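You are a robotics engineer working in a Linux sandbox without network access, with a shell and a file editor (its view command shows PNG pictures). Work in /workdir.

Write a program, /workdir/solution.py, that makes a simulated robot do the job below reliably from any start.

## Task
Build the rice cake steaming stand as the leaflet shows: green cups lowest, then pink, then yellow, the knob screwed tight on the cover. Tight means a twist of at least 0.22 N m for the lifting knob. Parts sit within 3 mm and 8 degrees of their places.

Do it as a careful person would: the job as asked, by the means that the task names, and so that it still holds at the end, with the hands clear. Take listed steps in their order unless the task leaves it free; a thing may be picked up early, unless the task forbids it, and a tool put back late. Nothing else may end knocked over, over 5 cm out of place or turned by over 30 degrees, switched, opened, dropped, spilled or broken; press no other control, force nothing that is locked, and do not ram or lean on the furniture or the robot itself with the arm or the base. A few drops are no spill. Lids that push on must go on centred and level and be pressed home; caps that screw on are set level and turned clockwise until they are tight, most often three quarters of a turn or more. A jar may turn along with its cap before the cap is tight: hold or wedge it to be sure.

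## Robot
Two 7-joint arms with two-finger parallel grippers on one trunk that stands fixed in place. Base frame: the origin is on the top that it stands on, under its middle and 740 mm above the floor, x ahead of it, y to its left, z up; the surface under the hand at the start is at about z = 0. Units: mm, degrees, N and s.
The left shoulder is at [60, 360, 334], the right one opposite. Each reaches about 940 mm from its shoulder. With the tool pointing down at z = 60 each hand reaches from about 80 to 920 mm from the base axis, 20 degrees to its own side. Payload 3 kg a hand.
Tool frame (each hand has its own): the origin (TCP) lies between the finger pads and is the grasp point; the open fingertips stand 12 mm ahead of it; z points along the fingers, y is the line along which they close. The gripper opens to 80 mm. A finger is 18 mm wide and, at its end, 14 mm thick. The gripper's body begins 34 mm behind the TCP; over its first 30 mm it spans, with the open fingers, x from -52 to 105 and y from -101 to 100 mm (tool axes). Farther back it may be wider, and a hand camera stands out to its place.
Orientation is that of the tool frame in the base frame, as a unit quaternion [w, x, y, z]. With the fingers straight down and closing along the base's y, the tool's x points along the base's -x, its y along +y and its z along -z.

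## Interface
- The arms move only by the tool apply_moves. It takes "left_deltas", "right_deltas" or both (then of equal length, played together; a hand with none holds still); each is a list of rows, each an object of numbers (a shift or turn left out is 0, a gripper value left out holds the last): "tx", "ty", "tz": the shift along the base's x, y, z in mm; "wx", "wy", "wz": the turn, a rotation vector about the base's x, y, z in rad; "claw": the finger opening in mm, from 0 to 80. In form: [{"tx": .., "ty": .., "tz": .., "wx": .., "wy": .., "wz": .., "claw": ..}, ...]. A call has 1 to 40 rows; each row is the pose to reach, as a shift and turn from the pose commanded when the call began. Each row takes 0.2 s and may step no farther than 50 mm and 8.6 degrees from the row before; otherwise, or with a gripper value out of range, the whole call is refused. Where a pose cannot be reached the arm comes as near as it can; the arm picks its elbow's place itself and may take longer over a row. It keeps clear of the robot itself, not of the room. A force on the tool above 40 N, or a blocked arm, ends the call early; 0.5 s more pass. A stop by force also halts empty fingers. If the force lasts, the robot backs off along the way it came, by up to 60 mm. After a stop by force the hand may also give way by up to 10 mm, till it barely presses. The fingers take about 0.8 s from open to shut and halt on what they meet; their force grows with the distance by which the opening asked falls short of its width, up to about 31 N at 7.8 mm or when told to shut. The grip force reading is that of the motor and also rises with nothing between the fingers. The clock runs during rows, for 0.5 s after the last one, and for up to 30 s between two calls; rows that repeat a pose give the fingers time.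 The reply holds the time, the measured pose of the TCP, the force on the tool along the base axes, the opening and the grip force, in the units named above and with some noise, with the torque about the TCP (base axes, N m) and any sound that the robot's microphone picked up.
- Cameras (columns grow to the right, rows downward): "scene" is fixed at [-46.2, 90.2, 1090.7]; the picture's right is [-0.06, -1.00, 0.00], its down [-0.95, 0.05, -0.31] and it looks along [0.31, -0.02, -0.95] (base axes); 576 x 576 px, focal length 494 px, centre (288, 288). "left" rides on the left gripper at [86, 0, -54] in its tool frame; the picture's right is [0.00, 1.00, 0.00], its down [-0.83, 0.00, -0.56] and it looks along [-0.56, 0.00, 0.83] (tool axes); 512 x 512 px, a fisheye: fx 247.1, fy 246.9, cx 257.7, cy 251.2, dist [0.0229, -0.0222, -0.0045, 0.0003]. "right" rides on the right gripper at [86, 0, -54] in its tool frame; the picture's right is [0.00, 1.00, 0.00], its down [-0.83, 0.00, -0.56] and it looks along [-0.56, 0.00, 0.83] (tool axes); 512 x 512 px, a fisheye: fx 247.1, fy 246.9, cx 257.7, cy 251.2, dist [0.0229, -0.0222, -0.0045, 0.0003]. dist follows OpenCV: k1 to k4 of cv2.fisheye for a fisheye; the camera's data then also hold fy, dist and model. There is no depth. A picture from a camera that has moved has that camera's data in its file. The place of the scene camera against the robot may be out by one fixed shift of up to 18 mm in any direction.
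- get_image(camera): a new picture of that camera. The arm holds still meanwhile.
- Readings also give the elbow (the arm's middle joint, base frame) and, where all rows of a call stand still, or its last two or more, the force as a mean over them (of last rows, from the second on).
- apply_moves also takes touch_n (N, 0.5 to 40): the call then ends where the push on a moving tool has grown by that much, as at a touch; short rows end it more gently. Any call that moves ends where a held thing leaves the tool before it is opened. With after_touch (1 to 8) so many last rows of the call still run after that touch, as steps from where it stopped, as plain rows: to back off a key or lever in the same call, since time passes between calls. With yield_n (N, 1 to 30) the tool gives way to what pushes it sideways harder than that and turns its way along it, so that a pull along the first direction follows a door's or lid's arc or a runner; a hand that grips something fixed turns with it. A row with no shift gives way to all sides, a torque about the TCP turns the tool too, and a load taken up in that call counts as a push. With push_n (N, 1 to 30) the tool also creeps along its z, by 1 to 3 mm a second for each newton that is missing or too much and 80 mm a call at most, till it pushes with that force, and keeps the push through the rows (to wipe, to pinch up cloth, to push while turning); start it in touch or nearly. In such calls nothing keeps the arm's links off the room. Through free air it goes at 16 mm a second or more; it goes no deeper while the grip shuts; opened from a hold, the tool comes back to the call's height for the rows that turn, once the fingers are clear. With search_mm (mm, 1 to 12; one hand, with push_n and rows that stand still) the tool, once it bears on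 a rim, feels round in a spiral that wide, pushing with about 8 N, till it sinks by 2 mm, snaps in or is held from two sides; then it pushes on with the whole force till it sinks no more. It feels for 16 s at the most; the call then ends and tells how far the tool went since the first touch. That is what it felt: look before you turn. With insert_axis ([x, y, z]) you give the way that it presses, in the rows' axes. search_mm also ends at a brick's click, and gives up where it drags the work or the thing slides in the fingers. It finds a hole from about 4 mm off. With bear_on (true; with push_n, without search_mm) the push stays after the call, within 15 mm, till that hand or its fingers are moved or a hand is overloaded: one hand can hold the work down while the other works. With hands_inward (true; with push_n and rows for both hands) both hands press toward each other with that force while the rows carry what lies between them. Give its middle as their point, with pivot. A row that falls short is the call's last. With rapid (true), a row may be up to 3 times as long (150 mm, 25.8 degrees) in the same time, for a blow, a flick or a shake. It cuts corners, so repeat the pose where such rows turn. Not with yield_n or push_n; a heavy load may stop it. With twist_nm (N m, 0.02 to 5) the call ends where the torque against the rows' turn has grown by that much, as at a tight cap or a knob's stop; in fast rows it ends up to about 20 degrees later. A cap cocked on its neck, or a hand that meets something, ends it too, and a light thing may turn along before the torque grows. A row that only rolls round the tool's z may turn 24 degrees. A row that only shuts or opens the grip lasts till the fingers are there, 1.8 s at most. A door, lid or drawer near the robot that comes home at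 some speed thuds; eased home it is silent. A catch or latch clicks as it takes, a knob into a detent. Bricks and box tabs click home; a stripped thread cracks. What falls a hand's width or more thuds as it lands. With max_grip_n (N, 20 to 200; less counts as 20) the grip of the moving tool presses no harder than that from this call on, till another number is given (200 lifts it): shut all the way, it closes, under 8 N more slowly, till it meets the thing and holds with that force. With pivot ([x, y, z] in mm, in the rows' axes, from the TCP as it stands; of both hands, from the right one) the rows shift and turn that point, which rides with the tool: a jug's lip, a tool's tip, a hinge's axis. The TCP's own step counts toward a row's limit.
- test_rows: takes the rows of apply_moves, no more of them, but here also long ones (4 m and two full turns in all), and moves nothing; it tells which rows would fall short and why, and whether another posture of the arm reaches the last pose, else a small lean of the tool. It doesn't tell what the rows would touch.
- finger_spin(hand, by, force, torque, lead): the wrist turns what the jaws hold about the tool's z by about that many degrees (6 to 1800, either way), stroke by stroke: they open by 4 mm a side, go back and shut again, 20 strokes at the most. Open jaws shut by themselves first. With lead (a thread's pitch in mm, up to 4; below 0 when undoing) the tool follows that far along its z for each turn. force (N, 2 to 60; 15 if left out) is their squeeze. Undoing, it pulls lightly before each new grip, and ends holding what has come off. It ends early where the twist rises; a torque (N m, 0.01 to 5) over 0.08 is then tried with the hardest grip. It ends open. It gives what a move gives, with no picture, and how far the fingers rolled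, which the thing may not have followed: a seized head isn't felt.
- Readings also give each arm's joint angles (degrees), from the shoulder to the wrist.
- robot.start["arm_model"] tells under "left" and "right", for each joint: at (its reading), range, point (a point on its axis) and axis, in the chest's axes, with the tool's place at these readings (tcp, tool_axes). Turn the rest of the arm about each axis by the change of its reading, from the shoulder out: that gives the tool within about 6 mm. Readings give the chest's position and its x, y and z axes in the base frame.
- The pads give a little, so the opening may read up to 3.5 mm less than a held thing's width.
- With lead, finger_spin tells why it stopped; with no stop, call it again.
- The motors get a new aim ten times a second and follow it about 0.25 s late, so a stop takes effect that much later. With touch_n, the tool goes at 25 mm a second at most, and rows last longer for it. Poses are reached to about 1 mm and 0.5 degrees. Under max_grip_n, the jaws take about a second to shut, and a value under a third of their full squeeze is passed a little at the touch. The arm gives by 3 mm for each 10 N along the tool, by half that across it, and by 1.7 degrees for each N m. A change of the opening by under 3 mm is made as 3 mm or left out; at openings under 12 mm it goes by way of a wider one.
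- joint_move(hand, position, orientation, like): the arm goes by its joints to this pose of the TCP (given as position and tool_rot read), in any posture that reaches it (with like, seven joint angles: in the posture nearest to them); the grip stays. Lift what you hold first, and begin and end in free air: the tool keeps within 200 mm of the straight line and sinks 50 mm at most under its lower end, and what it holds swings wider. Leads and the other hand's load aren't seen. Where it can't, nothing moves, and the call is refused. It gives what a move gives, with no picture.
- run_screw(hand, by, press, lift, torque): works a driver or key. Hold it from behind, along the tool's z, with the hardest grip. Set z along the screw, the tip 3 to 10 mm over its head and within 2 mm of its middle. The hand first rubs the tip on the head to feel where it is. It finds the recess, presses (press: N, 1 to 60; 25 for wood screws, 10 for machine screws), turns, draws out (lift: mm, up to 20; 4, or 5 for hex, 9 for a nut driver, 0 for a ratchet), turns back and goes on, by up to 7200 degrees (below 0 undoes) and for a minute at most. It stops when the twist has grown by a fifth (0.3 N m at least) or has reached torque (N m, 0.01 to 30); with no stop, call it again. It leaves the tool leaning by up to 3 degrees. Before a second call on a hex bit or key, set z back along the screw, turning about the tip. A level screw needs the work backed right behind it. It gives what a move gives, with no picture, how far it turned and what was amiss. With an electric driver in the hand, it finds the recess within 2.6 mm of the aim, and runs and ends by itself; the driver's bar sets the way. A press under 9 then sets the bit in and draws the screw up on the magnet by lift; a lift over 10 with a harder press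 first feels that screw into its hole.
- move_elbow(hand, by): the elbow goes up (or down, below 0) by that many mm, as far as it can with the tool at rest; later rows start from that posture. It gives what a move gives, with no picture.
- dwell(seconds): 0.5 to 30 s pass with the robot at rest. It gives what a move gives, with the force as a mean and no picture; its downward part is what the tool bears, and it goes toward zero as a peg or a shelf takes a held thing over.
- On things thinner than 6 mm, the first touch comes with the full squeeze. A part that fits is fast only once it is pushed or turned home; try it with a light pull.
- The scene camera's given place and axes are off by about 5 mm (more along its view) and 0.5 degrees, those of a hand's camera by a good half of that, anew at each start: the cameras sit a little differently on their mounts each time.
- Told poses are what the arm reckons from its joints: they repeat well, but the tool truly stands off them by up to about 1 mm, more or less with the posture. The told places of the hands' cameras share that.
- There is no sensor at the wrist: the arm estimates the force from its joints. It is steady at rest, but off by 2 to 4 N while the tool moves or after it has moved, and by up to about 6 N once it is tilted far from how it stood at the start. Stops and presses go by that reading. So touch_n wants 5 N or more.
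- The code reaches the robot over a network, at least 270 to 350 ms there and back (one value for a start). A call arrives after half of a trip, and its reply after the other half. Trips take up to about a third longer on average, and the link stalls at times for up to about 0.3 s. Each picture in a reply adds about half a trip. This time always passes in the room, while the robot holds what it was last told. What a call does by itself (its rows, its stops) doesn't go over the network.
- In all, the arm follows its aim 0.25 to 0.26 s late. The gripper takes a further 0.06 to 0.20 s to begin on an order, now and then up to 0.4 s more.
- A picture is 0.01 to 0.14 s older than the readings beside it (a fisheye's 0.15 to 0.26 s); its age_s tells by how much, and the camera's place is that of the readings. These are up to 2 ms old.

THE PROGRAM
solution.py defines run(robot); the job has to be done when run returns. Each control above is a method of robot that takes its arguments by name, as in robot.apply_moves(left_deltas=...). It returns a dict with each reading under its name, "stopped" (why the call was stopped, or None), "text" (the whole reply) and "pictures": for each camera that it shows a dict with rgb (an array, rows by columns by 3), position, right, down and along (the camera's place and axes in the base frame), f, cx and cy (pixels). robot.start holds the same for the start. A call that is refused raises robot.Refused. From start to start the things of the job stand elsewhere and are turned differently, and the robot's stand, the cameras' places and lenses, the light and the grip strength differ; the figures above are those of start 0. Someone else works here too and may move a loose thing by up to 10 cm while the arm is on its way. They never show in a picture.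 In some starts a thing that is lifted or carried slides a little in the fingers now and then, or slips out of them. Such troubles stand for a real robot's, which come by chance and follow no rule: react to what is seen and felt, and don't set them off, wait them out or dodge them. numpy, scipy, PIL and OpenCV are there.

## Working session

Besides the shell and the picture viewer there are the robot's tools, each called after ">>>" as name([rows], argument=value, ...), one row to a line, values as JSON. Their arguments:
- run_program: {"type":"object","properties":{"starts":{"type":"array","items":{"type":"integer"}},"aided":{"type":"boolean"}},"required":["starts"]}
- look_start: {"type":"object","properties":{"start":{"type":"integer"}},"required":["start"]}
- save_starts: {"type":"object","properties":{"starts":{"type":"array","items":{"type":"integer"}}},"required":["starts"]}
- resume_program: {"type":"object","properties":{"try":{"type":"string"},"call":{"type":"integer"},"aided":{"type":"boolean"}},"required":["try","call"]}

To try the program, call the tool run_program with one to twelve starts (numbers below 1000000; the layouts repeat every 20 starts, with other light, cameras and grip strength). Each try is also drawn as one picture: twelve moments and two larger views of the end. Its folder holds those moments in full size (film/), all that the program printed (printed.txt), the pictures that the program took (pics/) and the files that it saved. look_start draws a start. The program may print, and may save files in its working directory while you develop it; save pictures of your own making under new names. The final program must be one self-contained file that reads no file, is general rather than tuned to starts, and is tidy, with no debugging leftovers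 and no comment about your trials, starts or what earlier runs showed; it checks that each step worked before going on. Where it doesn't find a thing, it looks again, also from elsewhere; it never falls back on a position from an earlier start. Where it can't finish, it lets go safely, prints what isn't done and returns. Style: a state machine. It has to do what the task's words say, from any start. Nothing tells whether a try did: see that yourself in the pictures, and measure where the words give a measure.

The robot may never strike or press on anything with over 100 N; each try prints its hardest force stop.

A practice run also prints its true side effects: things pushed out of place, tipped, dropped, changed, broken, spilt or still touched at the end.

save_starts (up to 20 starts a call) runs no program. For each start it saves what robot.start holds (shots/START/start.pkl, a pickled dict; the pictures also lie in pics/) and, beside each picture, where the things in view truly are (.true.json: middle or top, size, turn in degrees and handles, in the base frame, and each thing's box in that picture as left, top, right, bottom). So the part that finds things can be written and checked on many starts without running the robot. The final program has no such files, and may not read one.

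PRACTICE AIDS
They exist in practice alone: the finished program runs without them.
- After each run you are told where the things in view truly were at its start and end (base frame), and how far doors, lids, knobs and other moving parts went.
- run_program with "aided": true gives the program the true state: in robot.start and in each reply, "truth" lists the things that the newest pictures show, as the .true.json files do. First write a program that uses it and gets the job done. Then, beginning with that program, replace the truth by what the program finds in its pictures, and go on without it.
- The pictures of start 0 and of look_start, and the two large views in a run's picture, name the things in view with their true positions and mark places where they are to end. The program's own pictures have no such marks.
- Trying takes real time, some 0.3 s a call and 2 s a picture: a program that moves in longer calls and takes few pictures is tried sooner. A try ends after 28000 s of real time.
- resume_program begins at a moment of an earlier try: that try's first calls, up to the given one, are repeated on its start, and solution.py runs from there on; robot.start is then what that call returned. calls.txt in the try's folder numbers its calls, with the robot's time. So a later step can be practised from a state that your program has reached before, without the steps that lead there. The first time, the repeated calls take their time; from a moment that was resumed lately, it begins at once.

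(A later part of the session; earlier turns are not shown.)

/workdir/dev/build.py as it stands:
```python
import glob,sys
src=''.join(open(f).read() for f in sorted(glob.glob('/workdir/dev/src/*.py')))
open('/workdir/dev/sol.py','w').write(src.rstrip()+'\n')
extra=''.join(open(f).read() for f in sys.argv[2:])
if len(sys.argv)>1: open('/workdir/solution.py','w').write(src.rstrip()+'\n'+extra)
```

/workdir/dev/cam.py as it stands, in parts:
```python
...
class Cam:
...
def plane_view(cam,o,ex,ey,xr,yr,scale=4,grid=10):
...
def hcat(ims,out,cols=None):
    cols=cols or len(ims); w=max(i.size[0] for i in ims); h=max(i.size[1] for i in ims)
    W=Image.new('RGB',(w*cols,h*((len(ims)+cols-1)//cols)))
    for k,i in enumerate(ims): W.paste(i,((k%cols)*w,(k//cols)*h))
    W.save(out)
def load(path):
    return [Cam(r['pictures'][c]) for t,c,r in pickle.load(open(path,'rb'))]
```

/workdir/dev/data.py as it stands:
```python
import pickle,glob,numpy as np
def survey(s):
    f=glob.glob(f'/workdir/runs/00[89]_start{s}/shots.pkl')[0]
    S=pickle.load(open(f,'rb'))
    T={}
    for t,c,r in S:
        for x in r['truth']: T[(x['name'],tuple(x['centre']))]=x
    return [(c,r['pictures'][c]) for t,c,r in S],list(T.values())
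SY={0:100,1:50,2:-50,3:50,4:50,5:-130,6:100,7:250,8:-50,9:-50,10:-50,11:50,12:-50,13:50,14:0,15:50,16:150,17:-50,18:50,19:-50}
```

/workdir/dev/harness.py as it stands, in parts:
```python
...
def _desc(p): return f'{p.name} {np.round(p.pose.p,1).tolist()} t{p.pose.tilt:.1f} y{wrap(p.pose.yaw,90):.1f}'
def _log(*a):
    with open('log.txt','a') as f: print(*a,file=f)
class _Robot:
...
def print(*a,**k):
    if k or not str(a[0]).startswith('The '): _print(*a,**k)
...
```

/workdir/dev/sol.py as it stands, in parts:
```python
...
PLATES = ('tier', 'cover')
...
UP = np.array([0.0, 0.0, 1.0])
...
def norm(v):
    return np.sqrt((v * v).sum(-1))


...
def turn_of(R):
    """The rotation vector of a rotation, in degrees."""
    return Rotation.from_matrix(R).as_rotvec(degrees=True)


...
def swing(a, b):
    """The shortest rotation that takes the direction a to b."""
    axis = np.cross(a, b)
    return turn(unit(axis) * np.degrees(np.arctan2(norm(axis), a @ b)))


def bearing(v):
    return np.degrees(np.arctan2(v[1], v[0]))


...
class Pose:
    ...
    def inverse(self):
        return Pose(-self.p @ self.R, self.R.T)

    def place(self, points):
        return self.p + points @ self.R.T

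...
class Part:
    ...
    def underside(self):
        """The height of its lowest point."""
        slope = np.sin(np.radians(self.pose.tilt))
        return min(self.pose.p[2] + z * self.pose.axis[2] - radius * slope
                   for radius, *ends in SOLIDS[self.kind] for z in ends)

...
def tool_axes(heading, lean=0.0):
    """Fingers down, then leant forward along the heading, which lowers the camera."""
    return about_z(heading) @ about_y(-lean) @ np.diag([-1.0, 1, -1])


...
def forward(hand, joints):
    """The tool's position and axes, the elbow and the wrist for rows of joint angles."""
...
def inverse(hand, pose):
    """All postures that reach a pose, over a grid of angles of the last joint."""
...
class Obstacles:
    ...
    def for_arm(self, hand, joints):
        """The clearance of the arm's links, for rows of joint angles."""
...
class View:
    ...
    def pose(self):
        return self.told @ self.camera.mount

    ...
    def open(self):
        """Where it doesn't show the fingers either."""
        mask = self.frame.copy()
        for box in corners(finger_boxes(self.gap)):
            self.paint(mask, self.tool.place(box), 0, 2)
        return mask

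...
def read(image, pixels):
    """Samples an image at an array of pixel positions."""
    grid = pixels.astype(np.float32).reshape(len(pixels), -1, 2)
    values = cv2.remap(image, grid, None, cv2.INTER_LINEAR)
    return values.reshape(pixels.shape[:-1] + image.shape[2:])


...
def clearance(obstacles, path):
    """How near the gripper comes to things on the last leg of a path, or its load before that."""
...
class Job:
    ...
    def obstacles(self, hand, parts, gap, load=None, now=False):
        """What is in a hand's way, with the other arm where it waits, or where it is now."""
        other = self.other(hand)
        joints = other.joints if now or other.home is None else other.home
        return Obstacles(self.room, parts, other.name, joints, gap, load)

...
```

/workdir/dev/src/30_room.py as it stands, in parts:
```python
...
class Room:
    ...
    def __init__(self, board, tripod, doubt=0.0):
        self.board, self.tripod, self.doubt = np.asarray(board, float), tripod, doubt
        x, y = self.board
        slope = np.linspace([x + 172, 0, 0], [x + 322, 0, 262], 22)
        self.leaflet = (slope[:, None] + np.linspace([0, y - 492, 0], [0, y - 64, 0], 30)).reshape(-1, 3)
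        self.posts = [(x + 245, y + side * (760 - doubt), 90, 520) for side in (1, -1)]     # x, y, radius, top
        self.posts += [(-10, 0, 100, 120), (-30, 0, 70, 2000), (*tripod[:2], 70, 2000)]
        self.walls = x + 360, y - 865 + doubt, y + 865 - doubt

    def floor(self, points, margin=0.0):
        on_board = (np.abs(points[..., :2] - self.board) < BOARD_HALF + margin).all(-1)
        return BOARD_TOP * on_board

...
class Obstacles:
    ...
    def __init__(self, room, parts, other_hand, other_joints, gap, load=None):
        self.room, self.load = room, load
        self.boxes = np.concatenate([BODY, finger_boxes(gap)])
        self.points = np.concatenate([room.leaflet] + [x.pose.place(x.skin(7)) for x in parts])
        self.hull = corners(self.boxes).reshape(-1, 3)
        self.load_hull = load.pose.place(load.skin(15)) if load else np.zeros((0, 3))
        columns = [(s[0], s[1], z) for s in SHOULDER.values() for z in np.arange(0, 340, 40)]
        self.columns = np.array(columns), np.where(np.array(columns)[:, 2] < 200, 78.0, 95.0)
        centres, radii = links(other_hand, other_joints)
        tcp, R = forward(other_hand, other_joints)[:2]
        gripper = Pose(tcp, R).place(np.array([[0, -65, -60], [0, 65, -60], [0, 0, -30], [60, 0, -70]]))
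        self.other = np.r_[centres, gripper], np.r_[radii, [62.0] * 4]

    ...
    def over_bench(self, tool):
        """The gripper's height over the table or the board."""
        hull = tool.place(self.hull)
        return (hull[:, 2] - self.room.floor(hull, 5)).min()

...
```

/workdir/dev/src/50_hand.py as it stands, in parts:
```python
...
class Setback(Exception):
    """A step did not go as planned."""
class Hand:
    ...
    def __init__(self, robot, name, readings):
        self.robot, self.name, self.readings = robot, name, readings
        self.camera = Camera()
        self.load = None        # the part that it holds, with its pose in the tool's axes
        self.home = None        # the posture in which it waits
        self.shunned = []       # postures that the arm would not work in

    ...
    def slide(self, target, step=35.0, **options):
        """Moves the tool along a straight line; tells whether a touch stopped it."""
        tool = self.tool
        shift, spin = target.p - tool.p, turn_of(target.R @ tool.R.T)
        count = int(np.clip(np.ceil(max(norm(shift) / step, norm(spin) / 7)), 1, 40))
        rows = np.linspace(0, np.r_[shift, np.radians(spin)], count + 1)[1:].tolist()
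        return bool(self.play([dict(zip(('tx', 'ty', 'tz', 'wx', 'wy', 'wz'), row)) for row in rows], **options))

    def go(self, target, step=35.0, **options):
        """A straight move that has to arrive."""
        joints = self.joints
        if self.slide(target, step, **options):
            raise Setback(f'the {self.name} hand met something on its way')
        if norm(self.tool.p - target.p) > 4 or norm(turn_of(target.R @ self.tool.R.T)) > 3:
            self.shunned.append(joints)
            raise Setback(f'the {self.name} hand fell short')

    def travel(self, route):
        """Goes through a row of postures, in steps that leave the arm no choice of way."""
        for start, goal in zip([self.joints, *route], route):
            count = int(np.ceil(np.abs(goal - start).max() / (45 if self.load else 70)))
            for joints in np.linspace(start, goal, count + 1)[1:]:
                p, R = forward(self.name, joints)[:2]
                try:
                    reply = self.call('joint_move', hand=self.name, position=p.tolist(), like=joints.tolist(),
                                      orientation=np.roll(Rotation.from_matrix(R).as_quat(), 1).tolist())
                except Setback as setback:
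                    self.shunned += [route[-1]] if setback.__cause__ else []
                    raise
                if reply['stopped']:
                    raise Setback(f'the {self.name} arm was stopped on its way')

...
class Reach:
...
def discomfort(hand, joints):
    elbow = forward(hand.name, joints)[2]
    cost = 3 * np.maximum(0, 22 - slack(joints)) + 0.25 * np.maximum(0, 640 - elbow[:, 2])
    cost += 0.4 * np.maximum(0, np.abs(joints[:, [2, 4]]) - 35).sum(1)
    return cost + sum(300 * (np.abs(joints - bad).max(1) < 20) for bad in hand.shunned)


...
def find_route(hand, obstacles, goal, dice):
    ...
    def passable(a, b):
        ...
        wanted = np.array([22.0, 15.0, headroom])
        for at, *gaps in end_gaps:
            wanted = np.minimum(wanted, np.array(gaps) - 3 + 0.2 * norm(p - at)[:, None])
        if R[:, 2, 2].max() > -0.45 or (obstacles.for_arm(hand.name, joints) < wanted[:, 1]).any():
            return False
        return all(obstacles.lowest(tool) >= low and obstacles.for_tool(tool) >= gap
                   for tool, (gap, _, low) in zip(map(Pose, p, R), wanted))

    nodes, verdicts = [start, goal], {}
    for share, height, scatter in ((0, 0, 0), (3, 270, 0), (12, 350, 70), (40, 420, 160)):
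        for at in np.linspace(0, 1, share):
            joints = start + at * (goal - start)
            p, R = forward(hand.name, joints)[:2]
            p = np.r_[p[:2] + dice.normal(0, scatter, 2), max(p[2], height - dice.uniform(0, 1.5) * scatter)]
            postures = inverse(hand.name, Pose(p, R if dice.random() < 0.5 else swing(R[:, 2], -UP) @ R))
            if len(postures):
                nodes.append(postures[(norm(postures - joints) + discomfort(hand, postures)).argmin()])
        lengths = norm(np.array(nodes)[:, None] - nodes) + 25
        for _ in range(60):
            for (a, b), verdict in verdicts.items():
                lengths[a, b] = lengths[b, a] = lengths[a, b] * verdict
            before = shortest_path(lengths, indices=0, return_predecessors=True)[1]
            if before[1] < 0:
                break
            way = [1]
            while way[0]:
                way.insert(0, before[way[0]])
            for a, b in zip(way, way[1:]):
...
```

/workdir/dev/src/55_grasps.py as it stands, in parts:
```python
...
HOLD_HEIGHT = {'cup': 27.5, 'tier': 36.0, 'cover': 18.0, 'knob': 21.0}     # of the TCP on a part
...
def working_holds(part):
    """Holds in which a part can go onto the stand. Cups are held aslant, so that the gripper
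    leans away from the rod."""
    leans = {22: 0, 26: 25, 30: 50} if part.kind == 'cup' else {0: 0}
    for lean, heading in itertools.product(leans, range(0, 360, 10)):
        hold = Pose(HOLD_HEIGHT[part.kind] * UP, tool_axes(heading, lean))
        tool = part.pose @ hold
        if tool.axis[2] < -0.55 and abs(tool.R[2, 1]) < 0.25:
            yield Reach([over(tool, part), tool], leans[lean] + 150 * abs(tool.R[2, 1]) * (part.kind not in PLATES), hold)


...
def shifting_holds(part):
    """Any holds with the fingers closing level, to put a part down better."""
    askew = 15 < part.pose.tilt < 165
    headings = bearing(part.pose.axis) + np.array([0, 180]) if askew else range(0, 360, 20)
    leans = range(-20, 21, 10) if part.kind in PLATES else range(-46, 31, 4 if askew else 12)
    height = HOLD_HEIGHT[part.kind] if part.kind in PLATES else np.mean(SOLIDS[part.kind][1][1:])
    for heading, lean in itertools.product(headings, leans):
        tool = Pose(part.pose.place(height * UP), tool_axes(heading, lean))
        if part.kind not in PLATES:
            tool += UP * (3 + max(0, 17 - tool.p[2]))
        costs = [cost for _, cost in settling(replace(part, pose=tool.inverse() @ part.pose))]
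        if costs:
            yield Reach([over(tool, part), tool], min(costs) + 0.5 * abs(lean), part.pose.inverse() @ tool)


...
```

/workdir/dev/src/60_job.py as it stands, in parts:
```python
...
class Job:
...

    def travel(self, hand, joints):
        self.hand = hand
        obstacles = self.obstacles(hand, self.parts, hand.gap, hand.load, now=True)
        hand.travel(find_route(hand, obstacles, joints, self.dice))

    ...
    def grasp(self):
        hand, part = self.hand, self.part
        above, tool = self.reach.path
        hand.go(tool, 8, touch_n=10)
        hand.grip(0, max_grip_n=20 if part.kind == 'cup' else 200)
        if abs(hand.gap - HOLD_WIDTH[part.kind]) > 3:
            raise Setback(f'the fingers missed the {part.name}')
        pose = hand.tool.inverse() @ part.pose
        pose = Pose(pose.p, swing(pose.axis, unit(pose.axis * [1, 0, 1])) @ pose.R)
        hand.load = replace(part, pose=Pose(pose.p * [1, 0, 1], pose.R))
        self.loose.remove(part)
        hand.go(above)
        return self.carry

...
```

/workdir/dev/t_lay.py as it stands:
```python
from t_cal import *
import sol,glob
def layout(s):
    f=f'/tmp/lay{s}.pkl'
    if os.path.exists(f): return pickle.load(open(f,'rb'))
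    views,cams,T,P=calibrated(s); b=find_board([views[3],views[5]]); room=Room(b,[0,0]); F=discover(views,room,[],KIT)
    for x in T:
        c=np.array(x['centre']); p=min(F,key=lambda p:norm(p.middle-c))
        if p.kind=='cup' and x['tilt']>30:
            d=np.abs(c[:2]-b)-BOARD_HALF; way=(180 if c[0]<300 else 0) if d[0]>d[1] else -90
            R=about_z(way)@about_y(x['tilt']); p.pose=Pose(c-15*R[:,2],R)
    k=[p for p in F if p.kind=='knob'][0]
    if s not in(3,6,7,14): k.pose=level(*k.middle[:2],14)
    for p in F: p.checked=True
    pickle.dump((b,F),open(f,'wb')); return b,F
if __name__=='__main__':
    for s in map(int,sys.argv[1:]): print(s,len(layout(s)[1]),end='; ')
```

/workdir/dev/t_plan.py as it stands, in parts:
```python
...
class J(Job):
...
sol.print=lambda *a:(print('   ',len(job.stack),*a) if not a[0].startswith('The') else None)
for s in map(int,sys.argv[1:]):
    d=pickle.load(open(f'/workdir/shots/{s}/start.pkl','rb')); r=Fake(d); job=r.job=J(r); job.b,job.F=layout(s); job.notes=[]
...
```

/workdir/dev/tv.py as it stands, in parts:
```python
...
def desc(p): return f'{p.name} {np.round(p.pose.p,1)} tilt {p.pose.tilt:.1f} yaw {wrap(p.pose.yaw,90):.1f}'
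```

```bash
cd /workdir/dev; python3 - <<'E'
p='src/50_hand.py'; s=open(p).read()
a=s.index("    nodes, verdicts = [start, goal], {}"); b=s.index("        lengths = norm(")
s=s[:a]+'''    def detour(share, rise, scatter):
        """Postures like the one at a share of the direct way, with the tool higher and upright."""
        joints = start + share * (goal - start)
        p, R = forward(hand.name, joints)[:2]
        p = np.r_[p[:2] + dice.normal(0, scatter, 2), min(p[2] + rise, 440)]
        postures = inverse(hand.name, Pose(p, R if dice.random() < 0.6 else swing(R[:, 2], -UP) @ R))
        nearest = postures[np.argsort(norm(postures - joints) + 0.5 * discomfort(hand, postures))[:1]]
        return [joints for joints in nearest if passable(joints, joints)]

    nodes, verdicts = [start, goal], {}
    for shares, rises, scatter in ((0, 0, 0), (3, 3, 0), (6, 4, 50), (9, 6, 120)):
        for share, rise in itertools.product(np.linspace(0, 1, shares), np.linspace(45, 220, rises)):
            nodes += detour(share, rise, scatter)
'''+s[b:]
s=s.replace("for _ in range(60):\n            for (a, b)","for _ in range(4 * len(nodes)):\n            for (a, b)")
open(p,'w').write(s)
E
python3 build.py; (timeout 560 python3 t_plan.py 0 1 2 3 4 5 6 7 8 9 > /tmp/a.txt 2>&1 & timeout 560 python3 t_plan.py 10 11 12 13 14 15 16 17 18 19 > /tmp/b.txt 2>&1; wait); cat /tmp/a.txt /tmp/b.txt | uniq -c | cut -c1-400
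```

```text
      1 0 18 56s calls 310 trav 7818 l144 r74 r31 r41 r52 l157 r48 r34 r47 l177[shift pink cup [186.7  44.3   0. ] tilt 0.0 yaw 0.1] l33 l39 r43 r62 r30 r34 l34 l34
     10     5 Setback: no green cup can be reached.
      1     5 Not done: green cup, tier, pink cup, pink cup, pink cup, pink cup, tier, yellow cup, yellow cup, yellow cup, yellow cup, cover, knob
      1 1 5 22s calls 160 trav 5489 l127 r45 r40 r170
      1 2 18 50s calls 299 trav 7686 l63 r145 r26 r165 r51 l166 r126 r26 r64 r59 l23 r90 r60 r28 r46 l31 r26
     10     15 Setback: the right arm finds no clear way.
      1     15 Not done: yellow cup, cover, knob
      1 3 15 92s calls 265 trav 6801 l127 r56 r23 r274 r68 l148 r46 r22 r116 r41 l26 r44 r38 r48 r283
     10     5 Setback: no green cup can be reached.
      1     5 Not done: green cup, tier, pink cup, pink cup, pink cup, pink cup, tier, yellow cup, yellow cup, yellow cup, yellow cup, cover, knob
      1 4 5 25s calls 194 trav 6733 l148 r43 r167[shift green cup [ 198.2 -272.2    0. ] tilt 0.0 yaw 0.0] l40 r176[shift green cup [205.3 -58.   10.4] tilt 55.0 yaw 0.0] r72
      1 5 18 55s calls 365 trav 9713 l36 r164 r47 r28 r328[shift green cup [ 197. -275.   21.] tilt 90.0 yaw 0.0] l148[shift green cup [332.5  41.   36.2] tilt 90.0 yaw -30.0] l45 l179 r48 r26 r43 r82 l27 r65 r47 r31 r210[shift yellow cup [ 204.1 -490.    10.2] tilt 54.0 yaw 0.0] r55 l38 r24
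      1 6 18 59s calls 369 trav 9669 l155 l40 r49 r157 l75[shift green cup [199.5  19.9   0. ] tilt 0.0 yaw -0.2] l39 l131 r42 r48 r41 r53 l23 r45 r73 r42 r61 l25 l176[shift knob [538.6 118.9   8.4] tilt 63.2 yaw 2.5] l160[shift knob [485.  101.7  20.4] tilt 53.2 yaw -30.7] l84[shift knob [420.  268.   20.4] tilt 53.2 yaw -0.7] l39
      4     5 Setback: the right arm finds no clear way.
      2     6 Setback: the right arm finds no clear way.
      1     15 Setback: the right arm finds no clear way.
      1 7 18 58s calls 310 trav 8190 l141 l129 l37 r86 r110 l123 l69 l36 r87 r54 l27 l51 l28 r40 r33 l27 l49
      1 8 18 42s calls 305 trav 7743 l63 r92 r29 r77 r51 l142 r45 r40 r173 r48 l27 r61 r28 r152 r46 l34 r27
      1 9 18 48s calls 355 trav 9959 l63 r42 r154 r32 r215[shift green cup [ 211.3 -189.    10.4] tilt 55.0 yaw 0.0] l35 l22 r45 r30 r39 r284[shift pink cup [ 208.1 -265.    10.2] tilt 54.0 yaw 0.0] l24 l157 r42 r67 r35 r51 l41 r25
      2     6 Setback: the right arm finds no clear way.
      1 10 18 67s calls 320 trav 8208 l64 r81 r169 r37 r133 l164 r50 r29 r88 r44[shift pink cup [ 375.1 -487.9    0. ] tilt 0.0 yaw 0.2] l32 l46 r44 r64 r50 r55 l36 r25
      1     9 Setback: the right arm finds no clear way.
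      1 11 18 61s calls 321 trav 7800 l126 r71 r83 r55 r60 l152 r45 r39 r36 r315[shift pink cup [ 211.3 -291.    10.4] tilt 55.0 yaw 0.0] r122 l28 r44 r31 r30 r168 l30 l30
      1     5 Setback: the right arm finds no clear way.
      1     10 Setback: the right arm finds no clear way.
      1 12 18 58s calls 334 trav 9168 l85 r160 r184 r29 r63 l155 r110 r27 r53 r56 l26 r44 r155 r30 r50 l27 r28
      1 13 18 58s calls 328 trav 8287 l127 r44 r25 r192 l69[shift green cup [198.4   2.4   0. ] tilt 0.0 yaw -0.1] l37 l124 r48 r38 r132 r54 l21 r70 r28 r32 r75 l34 l22
     10     5 Setback: no green cup can be reached.
      1     5 Not done: green cup, tier, pink cup, pink cup, pink cup, pink cup, tier, yellow cup, yellow cup, yellow cup, yellow cup, cover, knob
      1 14 5 19s calls 163 trav 5656 l81 r58 r27 r223
      1     5 Setback: the right arm finds no clear way.
      9     5 Setback: no green cup can be reached.
      1     5 Not done: green cup, tier, pink cup, pink cup, pink cup, pink cup, tier, yellow cup, yellow cup, yellow cup, yellow cup, cover, knob
      1 15 5 17s calls 165 trav 5952 l154 r44 r74 r56
      1 16 18 46s calls 369 trav 9914 l143 l35 r44 r59 r307[shift green cup [ 236.  -274.9   10.2] tilt 54.0 yaw 0.0] r125 l144 l60 r81 r61 r39 l21 r41 r28 r33 l201[shift yellow cup [205.3  63.   10.4] tilt 55.0 yaw 0.0] r39 l26 l83
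      1 17 18 50s calls 314 trav 7751 l63 r45 r87 r29 r73 l21 r163 r47 r29 r43 l171 r42 r41 r42 r282[shift yellow cup [ 206.2 -374.     8.2] tilt 38.0 yaw 0.0] r29 l34 r48
     10     15 Setback: no yellow cup can be reached.
      1     15 Not done: yellow cup, cover, knob
      1 18 15 59s calls 327 trav 9354 l145 r54 r44 r32 r76 l21 r44 r27 r42 r324 l154 r44 r25 r43
      1 19 18 40s calls 301 trav 7581 l126 r91 r26 r71 r98 l133 r40 r40 r171 r43 l21 r39 r147 r50 r46 l33 r26
```

```bash
cd /workdir/dev; cat > t_dbg2.py <<'E'
src=open('t_plan.py').read(); a=src.index('for s in map(int')
exec(src[:a])
ch=Job.choose
def choose(s):
    try: return ch(s)
    except Setback:
        part=s.part; print(desc(part),'shoulder dist',norm((part.middle-SHOULDER['right'])[:2]).round())
        others=[p for p in s.parts if p is not part]
        print('  near:',[desc(p) for p in others if norm(p.middle-part.middle)<130])
        for hand in s.hands.values():
            obs=s.obstacles(hand,others,56)
            for holds in (working_holds,shifting_holds):
                O=list(holds(part)); G=np.array([clearance(obs,o.path) for o in O]); 
                ik=[(len(inverse(hand.name,o.path[0]))>0 and len(inverse(hand.name,o.path[1]))>0) for o in O]
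                ok=[i for i in range(len(O)) if ik[i]]
                arm=[obs.for_arm(hand.name,inverse(hand.name,O[i].path[1])).max() for i in ok]
                best=sorted(zip(np.minimum(G[ok],arm),G[ok],arm,ok))[-3:]
                print('  ',hand.name,holds.__name__,len(O),'clear',(G>2.5).sum(),'ik',len(ok),[(round(g),round(a),round(bearing(-O[i].path[1].R[:,0])),round(np.degrees(np.arcsin(-O[i].path[1].R[2,0])))) for _,g,a,i in best])
        s.setbacks=99; raise
J.choose=choose; J.give_up=lambda s:None
exec(src[a:])
E
(python3 t_dbg2.py 1 4 14 > /tmp/a.txt 2>&1 & python3 t_dbg2.py 15 18 > /tmp/b.txt 2>&1; wait); cat /tmp/a.txt /tmp/b.txt | cut -c1-300
```

```text
green cup [ 505.2 -398.6    0. ] tilt 0.0 yaw 0.3 shoulder dist 447.0
  near: []
   left working_holds 108 clear 0 ik 0 []
   left shifting_holds 126 clear 0 ik 4 [(-12, 27, 100, -46), (-2, 12, 120, -46), (-2, 16, 120, -34)]
   right working_holds 108 clear 0 ik 108 [(-2, 80, -60, 26), (-1, 80, 60, 26), (0, 75, 60, 30)]
   right shifting_holds 126 clear 0 ik 126 [(-2, 46, 120, -46), (-2, 66, 120, -34), (-1, 66, -120, -34)]
    5 Setback: no green cup can be reached.
1 5 19s calls 97 trav 2797 l127 r45 r40 r170
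green cup [ 502.8 -387.8    0. ] tilt 0.0 yaw 0.4 shoulder dist 444.0
  near: ['pink cup [ 395. -390.    0.] tilt 0.0 yaw -0.3', 'yellow cup [ 455.  -319.2   14. ] tilt 0.0 yaw 0.1']
   left working_holds 108 clear 0 ik 9 [(-8, 34, -70, 30), (-6, 35, -40, 30), (-6, 12, -30, 30)]
   left shifting_holds 126 clear 0 ik 9 [(-12, 12, 120, -46), (-12, 38, 100, -46), (-10, 39, 120, -34)]
   right working_holds 108 clear 0 ik 108 [(-4, 85, -30, 22), (-4, 85, -20, 22), (-4, 85, 20, 22)]
   right shifting_holds 126 clear 0 ik 126 [(-9, 54, 120, 14), (-7, 70, 120, 2), (-7, 74, 60, 2)]
    5 Setback: no green cup can be reached.
4 5 26s calls 135 trav 4385 l148 r43 r167[shift green cup [ 198.2 -272.2    0. ] tilt 0.0 yaw 0.0] l40 r176[shift green cup [205.3 -58.   10.4] tilt 55.0 yaw 0.0] r72
green cup [ 304.4 -438.5    0. ] tilt 0.0 yaw 0.0 shoulder dist 257.0
  near: ['yellow cup [ 371.  -429.7   10.4] tilt 55.0 yaw 0.0']
   left working_holds 108 clear 0 ik 35 [(0, 70, -80, 26), (0, 69, -80, 22), (0, 66, -90, 30)]
   left shifting_holds 126 clear 0 ik 28 [(0, 69, -80, 26), (0, 16, 100, -46), (0, 48, 100, -34)]
   right working_holds 108 clear 0 ik 108 [(0, 85, 70, 22), (0, 75, -90, 30), (0, 85, 110, 22)]
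   right shifting_holds 126 clear 0 ik 123 [(0, 77, -80, 26), (0, 46, 100, -46), (0, 66, 100, -34)]
    5 Setback: no green cup can be reached.
14 5 21s calls 99 trav 2910 l81 r58 r27 r223
    5 Setback: the right arm finds no clear way.
green cup [ 203.3 -359.    10.4] tilt 55.0 yaw 0.0 shoulder dist 131.0
  near: ['pink cup [ 274.  -338.7   14. ] tilt 0.0 yaw 0.7']
   left working_holds 9 clear 0 ik 9 [(-36, -114, 180, -25), (-38, -111, 171, -24), (-37, -110, -171, -24)]
   left shifting_holds 40 clear 0 ik 40 [(-4, 28, 180, 18), (-4, 7, 180, 10), (2, 18, 180, 14)]
   right working_holds 9 clear 0 ik 0 []
   right shifting_holds 40 clear 0 ik 16 [(-4, 28, 180, 18), (-4, 7, 180, 10), (2, 18, 180, 14)]
    5 Setback: no green cup can be reached.
15 5 16s calls 108 trav 3556 l154 r44 r74 r56
yellow cup [188.1  89.2   0. ] tilt 0.0 yaw -0.1 shoulder dist 467.0
  near: ['green cup [269.7  17.9  27. ] tilt 0.0 yaw -17.6', 'green cup [272.8  85.7  27. ] tilt 0.0 yaw 24.4', 'pink cup [269.7  17.9  71. ] tilt 0.0 yaw 32.4', 'pink cup [272.8  85.7  71. ] tilt 0.0 yaw 32.4']
   left working_holds 108 clear 0 ik 108 [(-6, 46, -70, 26), (-6, 47, -70, 30), (-6, 51, -80, 30)]
   left shifting_holds 126 clear 0 ik 125 [(-4, 21, 0, 2), (-4, 13, -160, -10), (-1, 4, -20, 14)]
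   right working_holds 108 clear 0 ik 108 [(-6, 45, -70, 26), (-6, 46, -70, 30), (-6, 51, -80, 30)]
   right shifting_holds 126 clear 0 ik 126 [(-4, 21, 0, 2), (-4, 13, -160, -10), (-1, 4, -20, 14)]
    15 Setback: no yellow cup can be reached.
18 15 93s calls 264 trav 6640 l145 r54 r44 r32 r76 l21 r44 r27 r42 r324 l154 r44 r25 r43
```

```bash
cd /workdir/dev; python3 - <<'E'
from tv import *
from cam import Cam,plane_view
ims=[]
for s in (0,9,15):
    d=pickle.load(open(f'/workdir/shots/{s}/start.pkl','rb')); c=Cam(d['pictures']['scene'])
    ims.append(plane_view(c,[0,0,0],[0,-1,0],[1,0,0],(-160,500),(-180,260),scale=.95,grid=50))
hcat(ims,'/tmp/a.png',2)
E
```

```text
(no output)
```

View /tmp/a.png

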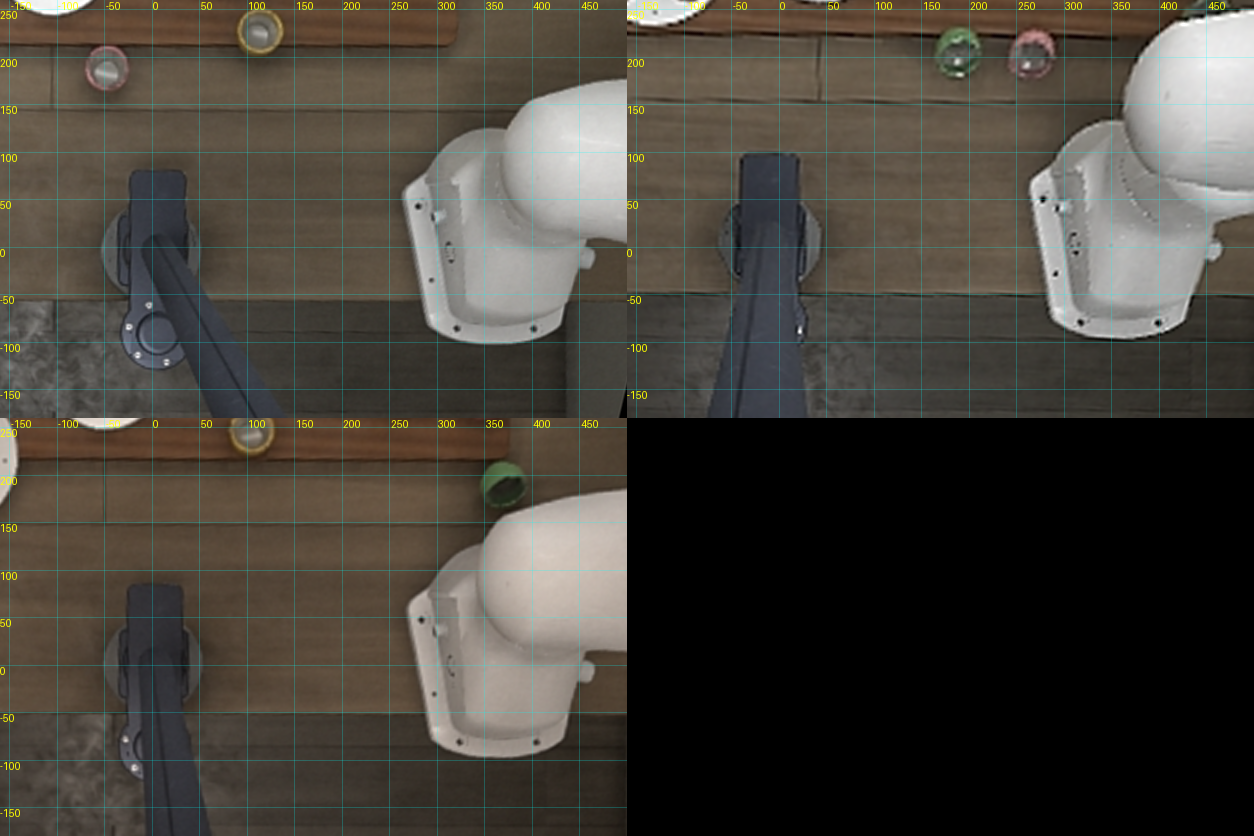

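```bash
cd /workdir/dev; python3 - <<'E'
p='src/30_room.py'; s=open(p).read()
s=s.replace("[(-10, 0, 100, 120), (-30, 0, 70, 2000), (*tripod[:2], 70, 2000)]","[(0, 0, 55, 2000), (55, 0, 40, 120), (*tripod[:2], 60, 2000)]")
s=s.replace("np.where(np.array(columns)[:, 2] < 200, 78.0, 95.0)","np.interp(np.array(columns)[:, 2], (0, 80, 160, 280), (72, 66, 64, 95))")
s=s.replace("self.room.floor(hull, 5)","self.room.floor(hull, 6)")
open(p,'w').write(s)
p='src/55_grasps.py'; s=open(p).read()
s=s.replace('''    leans = {22: 0, 26: 25, 30: 50} if part.kind == 'cup' else {0: 0}
    for lean, heading in itertools.product(leans, range(0, 360, 10)):
        hold = Pose(HOLD_HEIGHT[part.kind] * UP, tool_axes(heading, lean))
''','''    leans = {22: 0, 26: 25, 30: 50} if part.kind == 'cup' else {0: 0}
    rises = (0, 3) if part.kind == 'cup' and part.underside() < 7 else (0,)
    for lean, rise, heading in itertools.product(leans, rises, range(0, 360, 10)):
        hold = Pose((HOLD_HEIGHT[part.kind] + rise) * UP, tool_axes(heading, lean))
''')
s=s.replace("leans[lean] + 150 * abs(tool.R[2, 1]) * (part.kind not in PLATES), hold)","leans[lean] + 10 * rise + 150 * abs(tool.R[2, 1]), hold)")
s=s.replace("""    for heading, lean in itertools.product(headings, leans):
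        tool = Pose(part.pose.place(height * UP), tool_axes(heading, lean))
        if part.kind not in PLATES:
            tool += UP * (3 + max(0, 17 - tool.p[2]))
""","""    for heading, lean, rise in itertools.product(headings, leans, (0,) if part.kind in PLATES else (3, 9)):
        tool = Pose(part.pose.place(height * UP) + rise * UP, tool_axes(heading, lean))
""")
s=s.replace("min(costs) + 0.5 * abs(lean), part","min(costs) + 0.5 * abs(lean) + 6 * rise, part")
open(p,'w').write(s)
p='src/60_job.py'; s=open(p).read()
s=s.replace("""        hand.go(tool, 8, touch_n=10)
""","""        if hand.slide(tool, 8, touch_n=9) and hand.tool.p[2] > tool.p[2] + 3:
            raise Setback(f'the fingers met something above the {part.name}')
        hand.arrived(tool)
""")
open(p,'w').write(s)
p='src/50_hand.py'; s=open(p).read()
a=s.index("    def go(self"); b=s.index("    def travel")
s=s[:a]+'''    def arrived(self, target):
        if norm(self.tool.p - target.p) > 4 or norm(turn_of(target.R @ self.tool.R.T)) > 3:
            self.shunned.append(self.posture)
            raise Setback(f'the {self.name} hand fell short')

    def go(self, target, step=35.0):
        """A straight move that has to arrive."""
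        if self.slide(target, step):
            raise Setback(f'the {self.name} hand met something on its way')
        self.arrived(target)

'''+s[b:]
s=s.replace('''        for start, goal in zip([self.joints, *route], route):''','''        self.posture = route[-1]
        for start, goal in zip([self.joints, *route], route):''')
s=s.replace("[route[-1]] if setback","[self.posture] if setback")
s=s.replace("        self.shunned = []  ","        self.posture = self.joints      # the one that it was last sent to\n        self.shunned = []  ")
open(p,'w').write(s)
E
python3 build.py x harness.py; (timeout 500 python3 t_plan.py 1 3 4 7 6 > /tmp/a.txt 2>&1 & timeout 500 python3 t_plan.py 14 15 18 10 12 > /tmp/b.txt 2>&1; wait); cat /tmp/a.txt /tmp/b.txt | uniq -c | cut -c1-400
```

```text
      1 1 18 48s calls 305 trav 7575 l127 r45 r40 r163 r89 l156 r48 r59 r32 r69 l20 r44 r40 r129 r51 l27 l25
      1 3 18 40s calls 357 trav 9046 l127 r56 r23 r212 r56 l148 r46 r22 r116 r41 l26 r44 r38 r48 r273[shift yellow cup [ 212.1 -354.    10.2] tilt 54.0 yaw 0.0] r68 l29 l255[shift knob [544.   45.7  18.1] tilt 94.0 yaw 0.8] l102[shift knob [419.2 214.7  21.9] tilt 58.0 yaw -29.9] l32
      1 4 18 38s calls 325 trav 8593 l148 r43 r217 r101 r202 l158 r52 r34 r91 r68 l27 r50 r30 r31 r171 l27 l31
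     10     5 Setback: the right arm finds no clear way.
      1     5 Not done: green cup, tier, pink cup, pink cup, pink cup, pink cup, tier, yellow cup, yellow cup, yellow cup, yellow cup, cover, knob
      1 7 5 26s calls 104 trav 3227 l141 l129 l37 r86 r110
      1 6 18 36s calls 339 trav 8451 l155 l83 l37 r49 r132 l143 r42 r48 r59 r34 l23 r45 r73 r42 r61 l25 l195[shift knob [538.6 118.9   8.4] tilt 63.2 yaw 2.5] l178[shift knob [485.  101.7  20.4] tilt 53.2 yaw -30.7] l102[shift knob [420.  268.   20.4] tilt 53.2 yaw -0.7] l39
```

>>> run_program(starts=[0,2,19], aided=true)

```text
start 0: the program ran to its end; ended at 80 s after 45 calls; force stops 0; side effects: none; picture: runs/010_start0/film.png
truly, at the start (base frame, mm): steaming tier middle [237.0, 472.0, 36.0], turned 118.0 degrees; green cake cup middle [378.0, -92.0, 29.0], turned -105.0 degrees; green cake cup middle [300.0, -92.0, 29.0], turned -91.0 degrees; green cake cup middle [373.0, -264.0, 29.0], turned -146.0 degrees; green cake cup middle [300.0, -22.0, 29.0], turned -12.0 degrees; steaming tier middle [514.0, 481.0, 36.0], turned 32.0 degrees; pink cake cup middle [455.0, -35.0, 29.0], turned -90.0 degrees; pink cake cup middle [187.0, 44.0, 15.0], turned -175.0 degrees; pink cake cup middle [474.0, -97.0, 29.0], turned 84.0 degrees; pink cake cup middle [459.0, -344.0, 15.0], turned 64.0 degrees; steaming tier middle [295.0, 268.0, 36.0], turned -90.0 degrees; yellow cake cup middle [222.0, -109.0, 29.0], turned 70.0 degrees; yellow cake cup middle [465.0, -223.0, 29.0], turned -60.0 degrees; yellow cake cup middle [381.0, -20.0, 29.0], turned 43.0 degrees; yellow cake cup middle [370.0, -191.0, 29.0], turned -90.0 degrees; drip cover middle [552.0, 220.0, 23.0],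 turned -30.0 degrees
truly, at the end (base frame, mm): steaming tier middle [237.0, 472.0, 36.0], turned 118.0 degrees; green cake cup middle [378.0, -92.0, 29.0], turned -105.0 degrees; green cake cup middle [300.0, -92.0, 29.0], turned -91.0 degrees; green cake cup middle [373.0, -264.0, 29.0], turned -146.0 degrees; green cake cup middle [300.0, -22.0, 29.0], turned -12.0 degrees; steaming tier middle [514.0, 481.0, 36.0], turned 32.0 degrees; pink cake cup middle [455.0, -35.0, 29.0], turned -90.0 degrees; pink cake cup middle [187.0, 44.0, 15.0], turned -175.0 degrees; pink cake cup middle [474.0, -97.0, 29.0], turned 84.0 degrees; pink cake cup middle [459.0, -344.0, 15.0], turned 64.0 degrees; steaming tier middle [295.0, 268.0, 36.0], turned -90.0 degrees; yellow cake cup middle [222.0, -109.0, 29.0], turned 70.0 degrees; yellow cake cup middle [465.0, -223.0, 29.0], turned -60.0 degrees; yellow cake cup middle [381.0, -20.0, 29.0], turned 43.0 degrees; yellow cake cup middle [370.0, -191.0, 29.0], turned -90.0 degrees; drip cover middle [552.0, 220.0, 23.0], turned -30.0 degrees
Traceback (most recent call last):
  File "solution.py", line 1635, in run
    try: job.run(state)
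         ~~~~~~~^^^^^^^
  File "solution.py", line 1205, in run
    state = state()
  File "solution.py", line 1600, in g
    if name=='survey': _log('   ',*map(_desc,self.parts),sep=' | ')
                       ~~~~^^^^^^^^^^^^^^^^^^^^^^^^^^^^^^^^^^^^^^^^
TypeError: _log() got an unexpected keyword argument 'sep'

calls 45 clock 79.2 real 80 cpu 10 step 1

start 2: the program ran to its end; ended at 74 s after 45 calls; force stops 0; side effects: none; picture: runs/010_start2/film.png
truly, at the start (base frame, mm): steaming tier middle [243.0, 320.0, 36.0], turned 79.0 degrees; green cake cup middle [391.0, -211.0, 29.0], turned 97.0 degrees; green cake cup middle [191.0, -107.0, 15.0], turned -162.0 degrees; green cake cup middle [459.0, -487.0, 16.0], turned 7.0 degrees; green cake cup middle [209.0, -480.0, 16.0], turned -69.0 degrees; steaming tier middle [533.0, 352.0, 36.0], turned 127.0 degrees; pink cake cup middle [510.0, -292.0, 29.0], turned 11.0 degrees; pink cake cup middle [266.0, -194.0, 29.0], turned 144.0 degrees; pink cake cup middle [362.0, -446.0, 29.0], turned 51.0 degrees; pink cake cup middle [454.0, -119.0, 29.0], turned -163.0 degrees; steaming tier middle [295.0, 118.0, 36.0], turned -90.0 degrees; yellow cake cup middle [293.0, -278.0, 29.0], turned -147.0 degrees; yellow cake cup middle [460.0, -395.0, 29.0], turned -75.0 degrees; yellow cake cup middle [442.0, -327.0, 29.0], turned -66.0 degrees; yellow cake cup middle [341.0, -355.0, 29.0], turned -159.0 degrees; drip cover middle [504.0, 116.0, 25.0], turned 89.0 degrees
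truly, at the end (base frame, mm): steaming tier middle [243.0, 320.0, 36.0], turned 79.0 degrees; green cake cup middle [391.0, -211.0, 29.0], turned 97.0 degrees; green cake cup middle [191.0, -107.0, 15.0], turned -162.0 degrees; green cake cup middle [459.0, -487.0, 16.0], turned 7.0 degrees; green cake cup middle [209.0, -480.0, 16.0], turned -69.0 degrees; steaming tier middle [533.0, 352.0, 36.0], turned 127.0 degrees; pink cake cup middle [510.0, -292.0, 29.0], turned 11.0 degrees; pink cake cup middle [266.0, -194.0, 29.0], turned 144.0 degrees; pink cake cup middle [362.0, -446.0, 29.0], turned 51.0 degrees; pink cake cup middle [454.0, -119.0, 29.0], turned -163.0 degrees; steaming tier middle [295.0, 118.0, 36.0], turned -90.0 degrees; yellow cake cup middle [293.0, -278.0, 29.0], turned -147.0 degrees; yellow cake cup middle [460.0, -395.0, 29.0], turned -75.0 degrees; yellow cake cup middle [442.0, -327.0, 29.0], turned -66.0 degrees; yellow cake cup middle [341.0, -355.0, 29.0], turned -159.0 degrees; drip cover middle [504.0, 116.0, 25.0], turned 89.0 degrees
Traceback (most recent call last):
  File "solution.py", line 1635, in run
    try: job.run(state)
         ~~~~~~~^^^^^^^
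  File "solution.py", line 1205, in run
    state = state()
  File "solution.py", line 1600, in g
    if name=='survey': _log('   ',*map(_desc,self.parts),sep=' | ')
                       ~~~~^^^^^^^^^^^^^^^^^^^^^^^^^^^^^^^^^^^^^^^^
TypeError: _log() got an unexpected keyword argument 'sep'

calls 45 clock 73.6 real 74 cpu 11 step 1

start 19: the program ran to its end; ended at 81 s after 46 calls; force stops 0; side effects: none; picture: runs/010_start19/film.png
truly, at the start (base frame, mm): steaming tier middle [255.0, 378.0, 35.0], turned -122.0 degrees; green cake cup middle [433.0, -127.0, 29.0], turned -173.0 degrees; green cake cup middle [231.0, -178.0, 29.0], turned -15.0 degrees; green cake cup middle [497.0, -356.0, 29.0], turned 75.0 degrees; green cake cup middle [285.0, -419.0, 29.0], turned -90.0 degrees; steaming tier middle [507.0, 328.0, 36.0], turned -152.0 degrees; pink cake cup middle [400.0, -191.0, 29.0], turned 173.0 degrees; pink cake cup middle [200.0, -467.0, 16.0], turned 179.0 degrees; pink cake cup middle [425.0, -493.0, 15.0], turned 146.0 degrees; pink cake cup middle [361.0, -270.0, 29.0], turned 129.0 degrees; steaming tier middle [205.0, 158.0, 35.0], turned -108.0 degrees; yellow cake cup middle [248.0, -351.0, 29.0], turned -131.0 degrees; yellow cake cup middle [455.0, -419.0, 29.0], turned -90.0 degrees; yellow cake cup middle [357.0, -413.0, 29.0], turned 58.0 degrees; yellow cake cup middle [432.0, -324.0, 29.0], turned 17.0 degrees; drip cover middle [514.0, 101.0, 25.0], turned 89.0 degrees
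truly, at the end (base frame, mm): steaming tier middle [255.0, 378.0, 35.0], turned -122.0 degrees; green cake cup middle [433.0, -127.0, 29.0], turned -173.0 degrees; green cake cup middle [231.0, -178.0, 29.0], turned -15.0 degrees; green cake cup middle [497.0, -356.0, 29.0], turned 75.0 degrees; green cake cup middle [285.0, -419.0, 29.0], turned -90.0 degrees; steaming tier middle [507.0, 328.0, 36.0], turned -152.0 degrees; pink cake cup middle [400.0, -191.0, 29.0], turned 173.0 degrees; pink cake cup middle [200.0, -467.0, 16.0], turned 179.0 degrees; pink cake cup middle [425.0, -493.0, 15.0], turned 146.0 degrees; pink cake cup middle [361.0, -270.0, 29.0], turned 129.0 degrees; steaming tier middle [205.0, 158.0, 35.0], turned -108.0 degrees; yellow cake cup middle [248.0, -351.0, 29.0], turned -131.0 degrees; yellow cake cup middle [455.0, -419.0, 29.0], turned -90.0 degrees; yellow cake cup middle [357.0, -413.0, 29.0], turned 58.0 degrees; yellow cake cup middle [432.0, -324.0, 29.0], turned 17.0 degrees; drip cover middle [514.0, 101.0, 25.0], turned 89.0 degrees
Traceback (most recent call last):
  File "solution.py", line 1635, in run
    try: job.run(state)
         ~~~~~~~^^^^^^^
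  File "solution.py", line 1205, in run
    state = state()
  File "solution.py", line 1600, in g
    if name=='survey': _log('   ',*map(_desc,self.parts),sep=' | ')
                       ~~~~^^^^^^^^^^^^^^^^^^^^^^^^^^^^^^^^^^^^^^^^
TypeError: _log() got an unexpected keyword argument 'sep'

calls 46 clock 80.2 real 77 cpu 10 step 1
```

```bash
cd /workdir/dev; sed -i "s/def _log(\*a):/def _log(*a,**k):/; s/print(\*a,file=f)/_print(*a,file=f,**k)/" harness.py; grep -v "look" ../runs/010_start0/log.txt | cut -c1-190 | sed 's/np.float64//g' | head -24; for s in 0 2 19; do grep -A1 "mark\[calib" ../runs/010_start$s/log.txt | grep -v joint| cut -c1-200; grep -E "^    \[" ../runs/010_start$s/log.txt; done; timeout 100 python3 -X faulthandler -c "
import faulthandler,sys; faulthandler.dump_traceback_later(60,exit=True); sys.argv=['x','14']; exec(open('t_plan.py').read())" 2>&1 | tail -12 | cut -c1-200
```

```text
--- clear @0 step 0
1 1s apply r {'tx': -14.8, 'ty': -40.0} -> [459.9, -276.7, 356.8] [4, -26, 7, 141, 4, 64, 9] g 80.1 F [-1.1, -0.2, -0.2] T 0.1
2 3s apply l {'tx': -87.4, 'ty': 40.0, 'tz': 15.1} -> [459.1, 209.2, 339.9] [17, -21, 4, 140, 2, 61, 19] g 80.1 F [2.3, -1.5, 1.2] T -0.01
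3 4s joint r [6, -32, 8, 144, 5, 67, -4] -> [426.8, -261.8, 363.6] [6, -32, 8, 145, 4, 67, -4] g 80.1 F [0.6, -0.1, -0.8] T -0.18
4 6s joint l [-25, -31, -4, 145, -2, 67, 2] -> [389.0, 550.3, 364.3] [-26, -31, -4, 144, -2, 67, 2] g 80.1 F [1.4, -2.5, 2.5] T 0.02
--- orient @4 step 0
5 9s joint l [-3, -15, 33, 131, 13, 71, 23] -> [430.6, 110.7, 329.2] [-3, -15, 33, 131, 14, 71, 23] g 80.1 F [2.5, -0.8, 0.8] T 0.03
7 13s joint l [-25, -31, -4, 145, -2, 67, 2] -> [389.5, 549.6, 363.7] [-26, -31, -3, 145, -2, 67, 2] g 80.1 F [1.9, -0.2, 0.6] T 0.03
8 15s joint r [11, -13, 20, 131, 10, 70, 26] -> [430.1, -109.6, 329.2] [10, -13, 21, 131, 10, 70, 26] g 80.1 F [0.6, -0.9, -0.8] T 0.06
--- calibrate @9 step 1
10 18s joint l [-70, -31, -4, 145, -2, 67, 2] -> [158.5, 727.0, 363.9] [-71, -31, -4, 144, -2, 67, 2] g 80.1 F [2.8, -2.2, 2.8] T 0.06
11 20s joint r [45, -9, 8, 133, 2, 59, 57] -> [344.1, 16.8, 296.7] [43, -9, 10, 133, 2, 59, 56] g 80.1 F [0.5, -0.4, 1.0] T 0.06
12 22s joint r [80, -4, -6, 135, -7, 49, 88] -> [203.3, 113.8, 260.8] [74, -4, 0, 135, -7, 49, 88] g 80.1 F [0.2, -0.7, 0.0] T -0.03
14 25s joint r [49, 9, 2, 116, 27, 73, 48] -> [327.8, 94.3, 273.6] [50, 9, 2, 116, 27, 73, 48] g 80.1 F [0.0, -0.2, -0.3] T -0.04
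16 28s joint r [50, -20, 20, 146, 7, 50, 34] -> [206.7, 41.3, 288.3] [50, -20, 20, 146, 6, 51, 34] g 80.1 F [0.0, 0.1, 0.1] T 0.04
18 30s joint r [45, 5, 18, 122, -4, 68, -6] -> [296.1, 80.6, 254.4] [48, 5, 15, 122, -4, 68, -6] g 80.1 F [0.5, -0.8, 0.3] T -0.02
20 33s joint r [46, -9, 5, 141, 7, 46, -70] -> [344.4, 9.9, 261.4] [43, -9, 9, 141, 8, 46, -70] g 80.1 F [-0.8, -0.8, 0.2] T -0.18
    mark[calibrate] 1.00 base [304.9, 101.1, 14.0] t0.0 y-2.4
22 37s joint r [-6, -20, 8, 143, 6, 57, -37] -> [486.7, -331.8, 316.6] [-5, -20, 8, 143, 6, 57, -37] g 80.1 F [-0.1, 0.5, -0.1] T -0.01
23 40s joint r [-54, -32, 8, 144, 5, 67, -4] -> [328.5, -628.8, 363.7] [-53, -32, 7, 144, 4, 67, -4] g 80.1 F [1.2, 0.9, -0.1] T -0.02
24 43s joint l [-19, -34, -4, 155, 1, 59, -40] -> [388.3, 492.6, 312.2] [-19, -34, -4, 154, 0, 59, -39] g 80.1 F [1.5, 0.4, 0.4] T -0.05
25 45s joint l [32, -37, -4, 165, 3, 51, -81] -> [335.7, 194.5, 261.2] [32, -37, -4, 165, 3, 51, -80] g 80.1 F [2.6, 0.3, 1.4] T 0.15
27 49s joint l [39, -6, 12, 132, -5, 83, -11] -> [317.4, 77.1, 273.4] [37, -6, 13, 132, -5, 83, -11] g 80.1 F [1.4, 1.5, 0.8] T 0.03
29 52s joint l [46, -58, 12, 172, 10, 64, 25] -> [203.7, 144.9, 288.2] [45, -59, 13, 172, 11, 64, 24] g 80.1 F [3.0, -1.7, 2.0] T -0.07
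    mark[calibrate] 1.00 base [304.9, 101.1, 14.0] t0.0 y-2.4
--
    mark[calibrate] 1.00 base [303.8, 101.1, 14.1] t0.1 y1.3
    cpu 1.7
    [2.2 1.3 5.2] [-0.14  0.07  0.18] [ 1.2  1.1 15.5] [ 0.34 -0.08 -0.08] base [303.8, 101.1, 14.1] t0.1 y1.3
    mark[calibrate] 0.99 base [304.3, -50.3, 14.2] t0.1 y-0.2
--
    mark[calibrate] 1.00 base [305.4, -49.8, 14.3] t0.1 y2.5
    cpu 1.6
    [-0.7 -0.5  7.4] [0.27 0.3  0.07] [ 1.   0.1 -0.8] [-0.19  0.34 -0.28] base [305.4, -49.8, 14.3] t0.1 y2.5
    mark[calibrate] 1.00 base [304.8, -49.6, 14.4] t0.0 y0.4
--
    mark[calibrate] 1.00 base [306.2, -49.9, 14.5] t0.0 y2.2
    cpu 1.6
    [-0.  -6.3  8.3] [-0.15  0.28  0.1 ] [-3.9 -0.5 -1.3] [ 0.03 -0.09  0.04] base [306.2, -49.9, 14.5] t0.0 y2.2
Timeout (0:01:00)!
Thread 0x00007fb5fc4e6780 (most recent call first):
  File "/workdir/dev/sol.py", line 279 in box_distance
  File "/workdir/dev/sol.py", line 317 in for_tool
  File "/workdir/dev/sol.py", line 986 in clearance
  File "/workdir/dev/sol.py", line 1006 in best_reach
  File "/workdir/dev/sol.py", line 1389 in choose
  File "/workdir/dev/sol.py", line 1205 in run
  File "<string>", line 43 in <module>
  File "<string>", line 2 in <module>
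```

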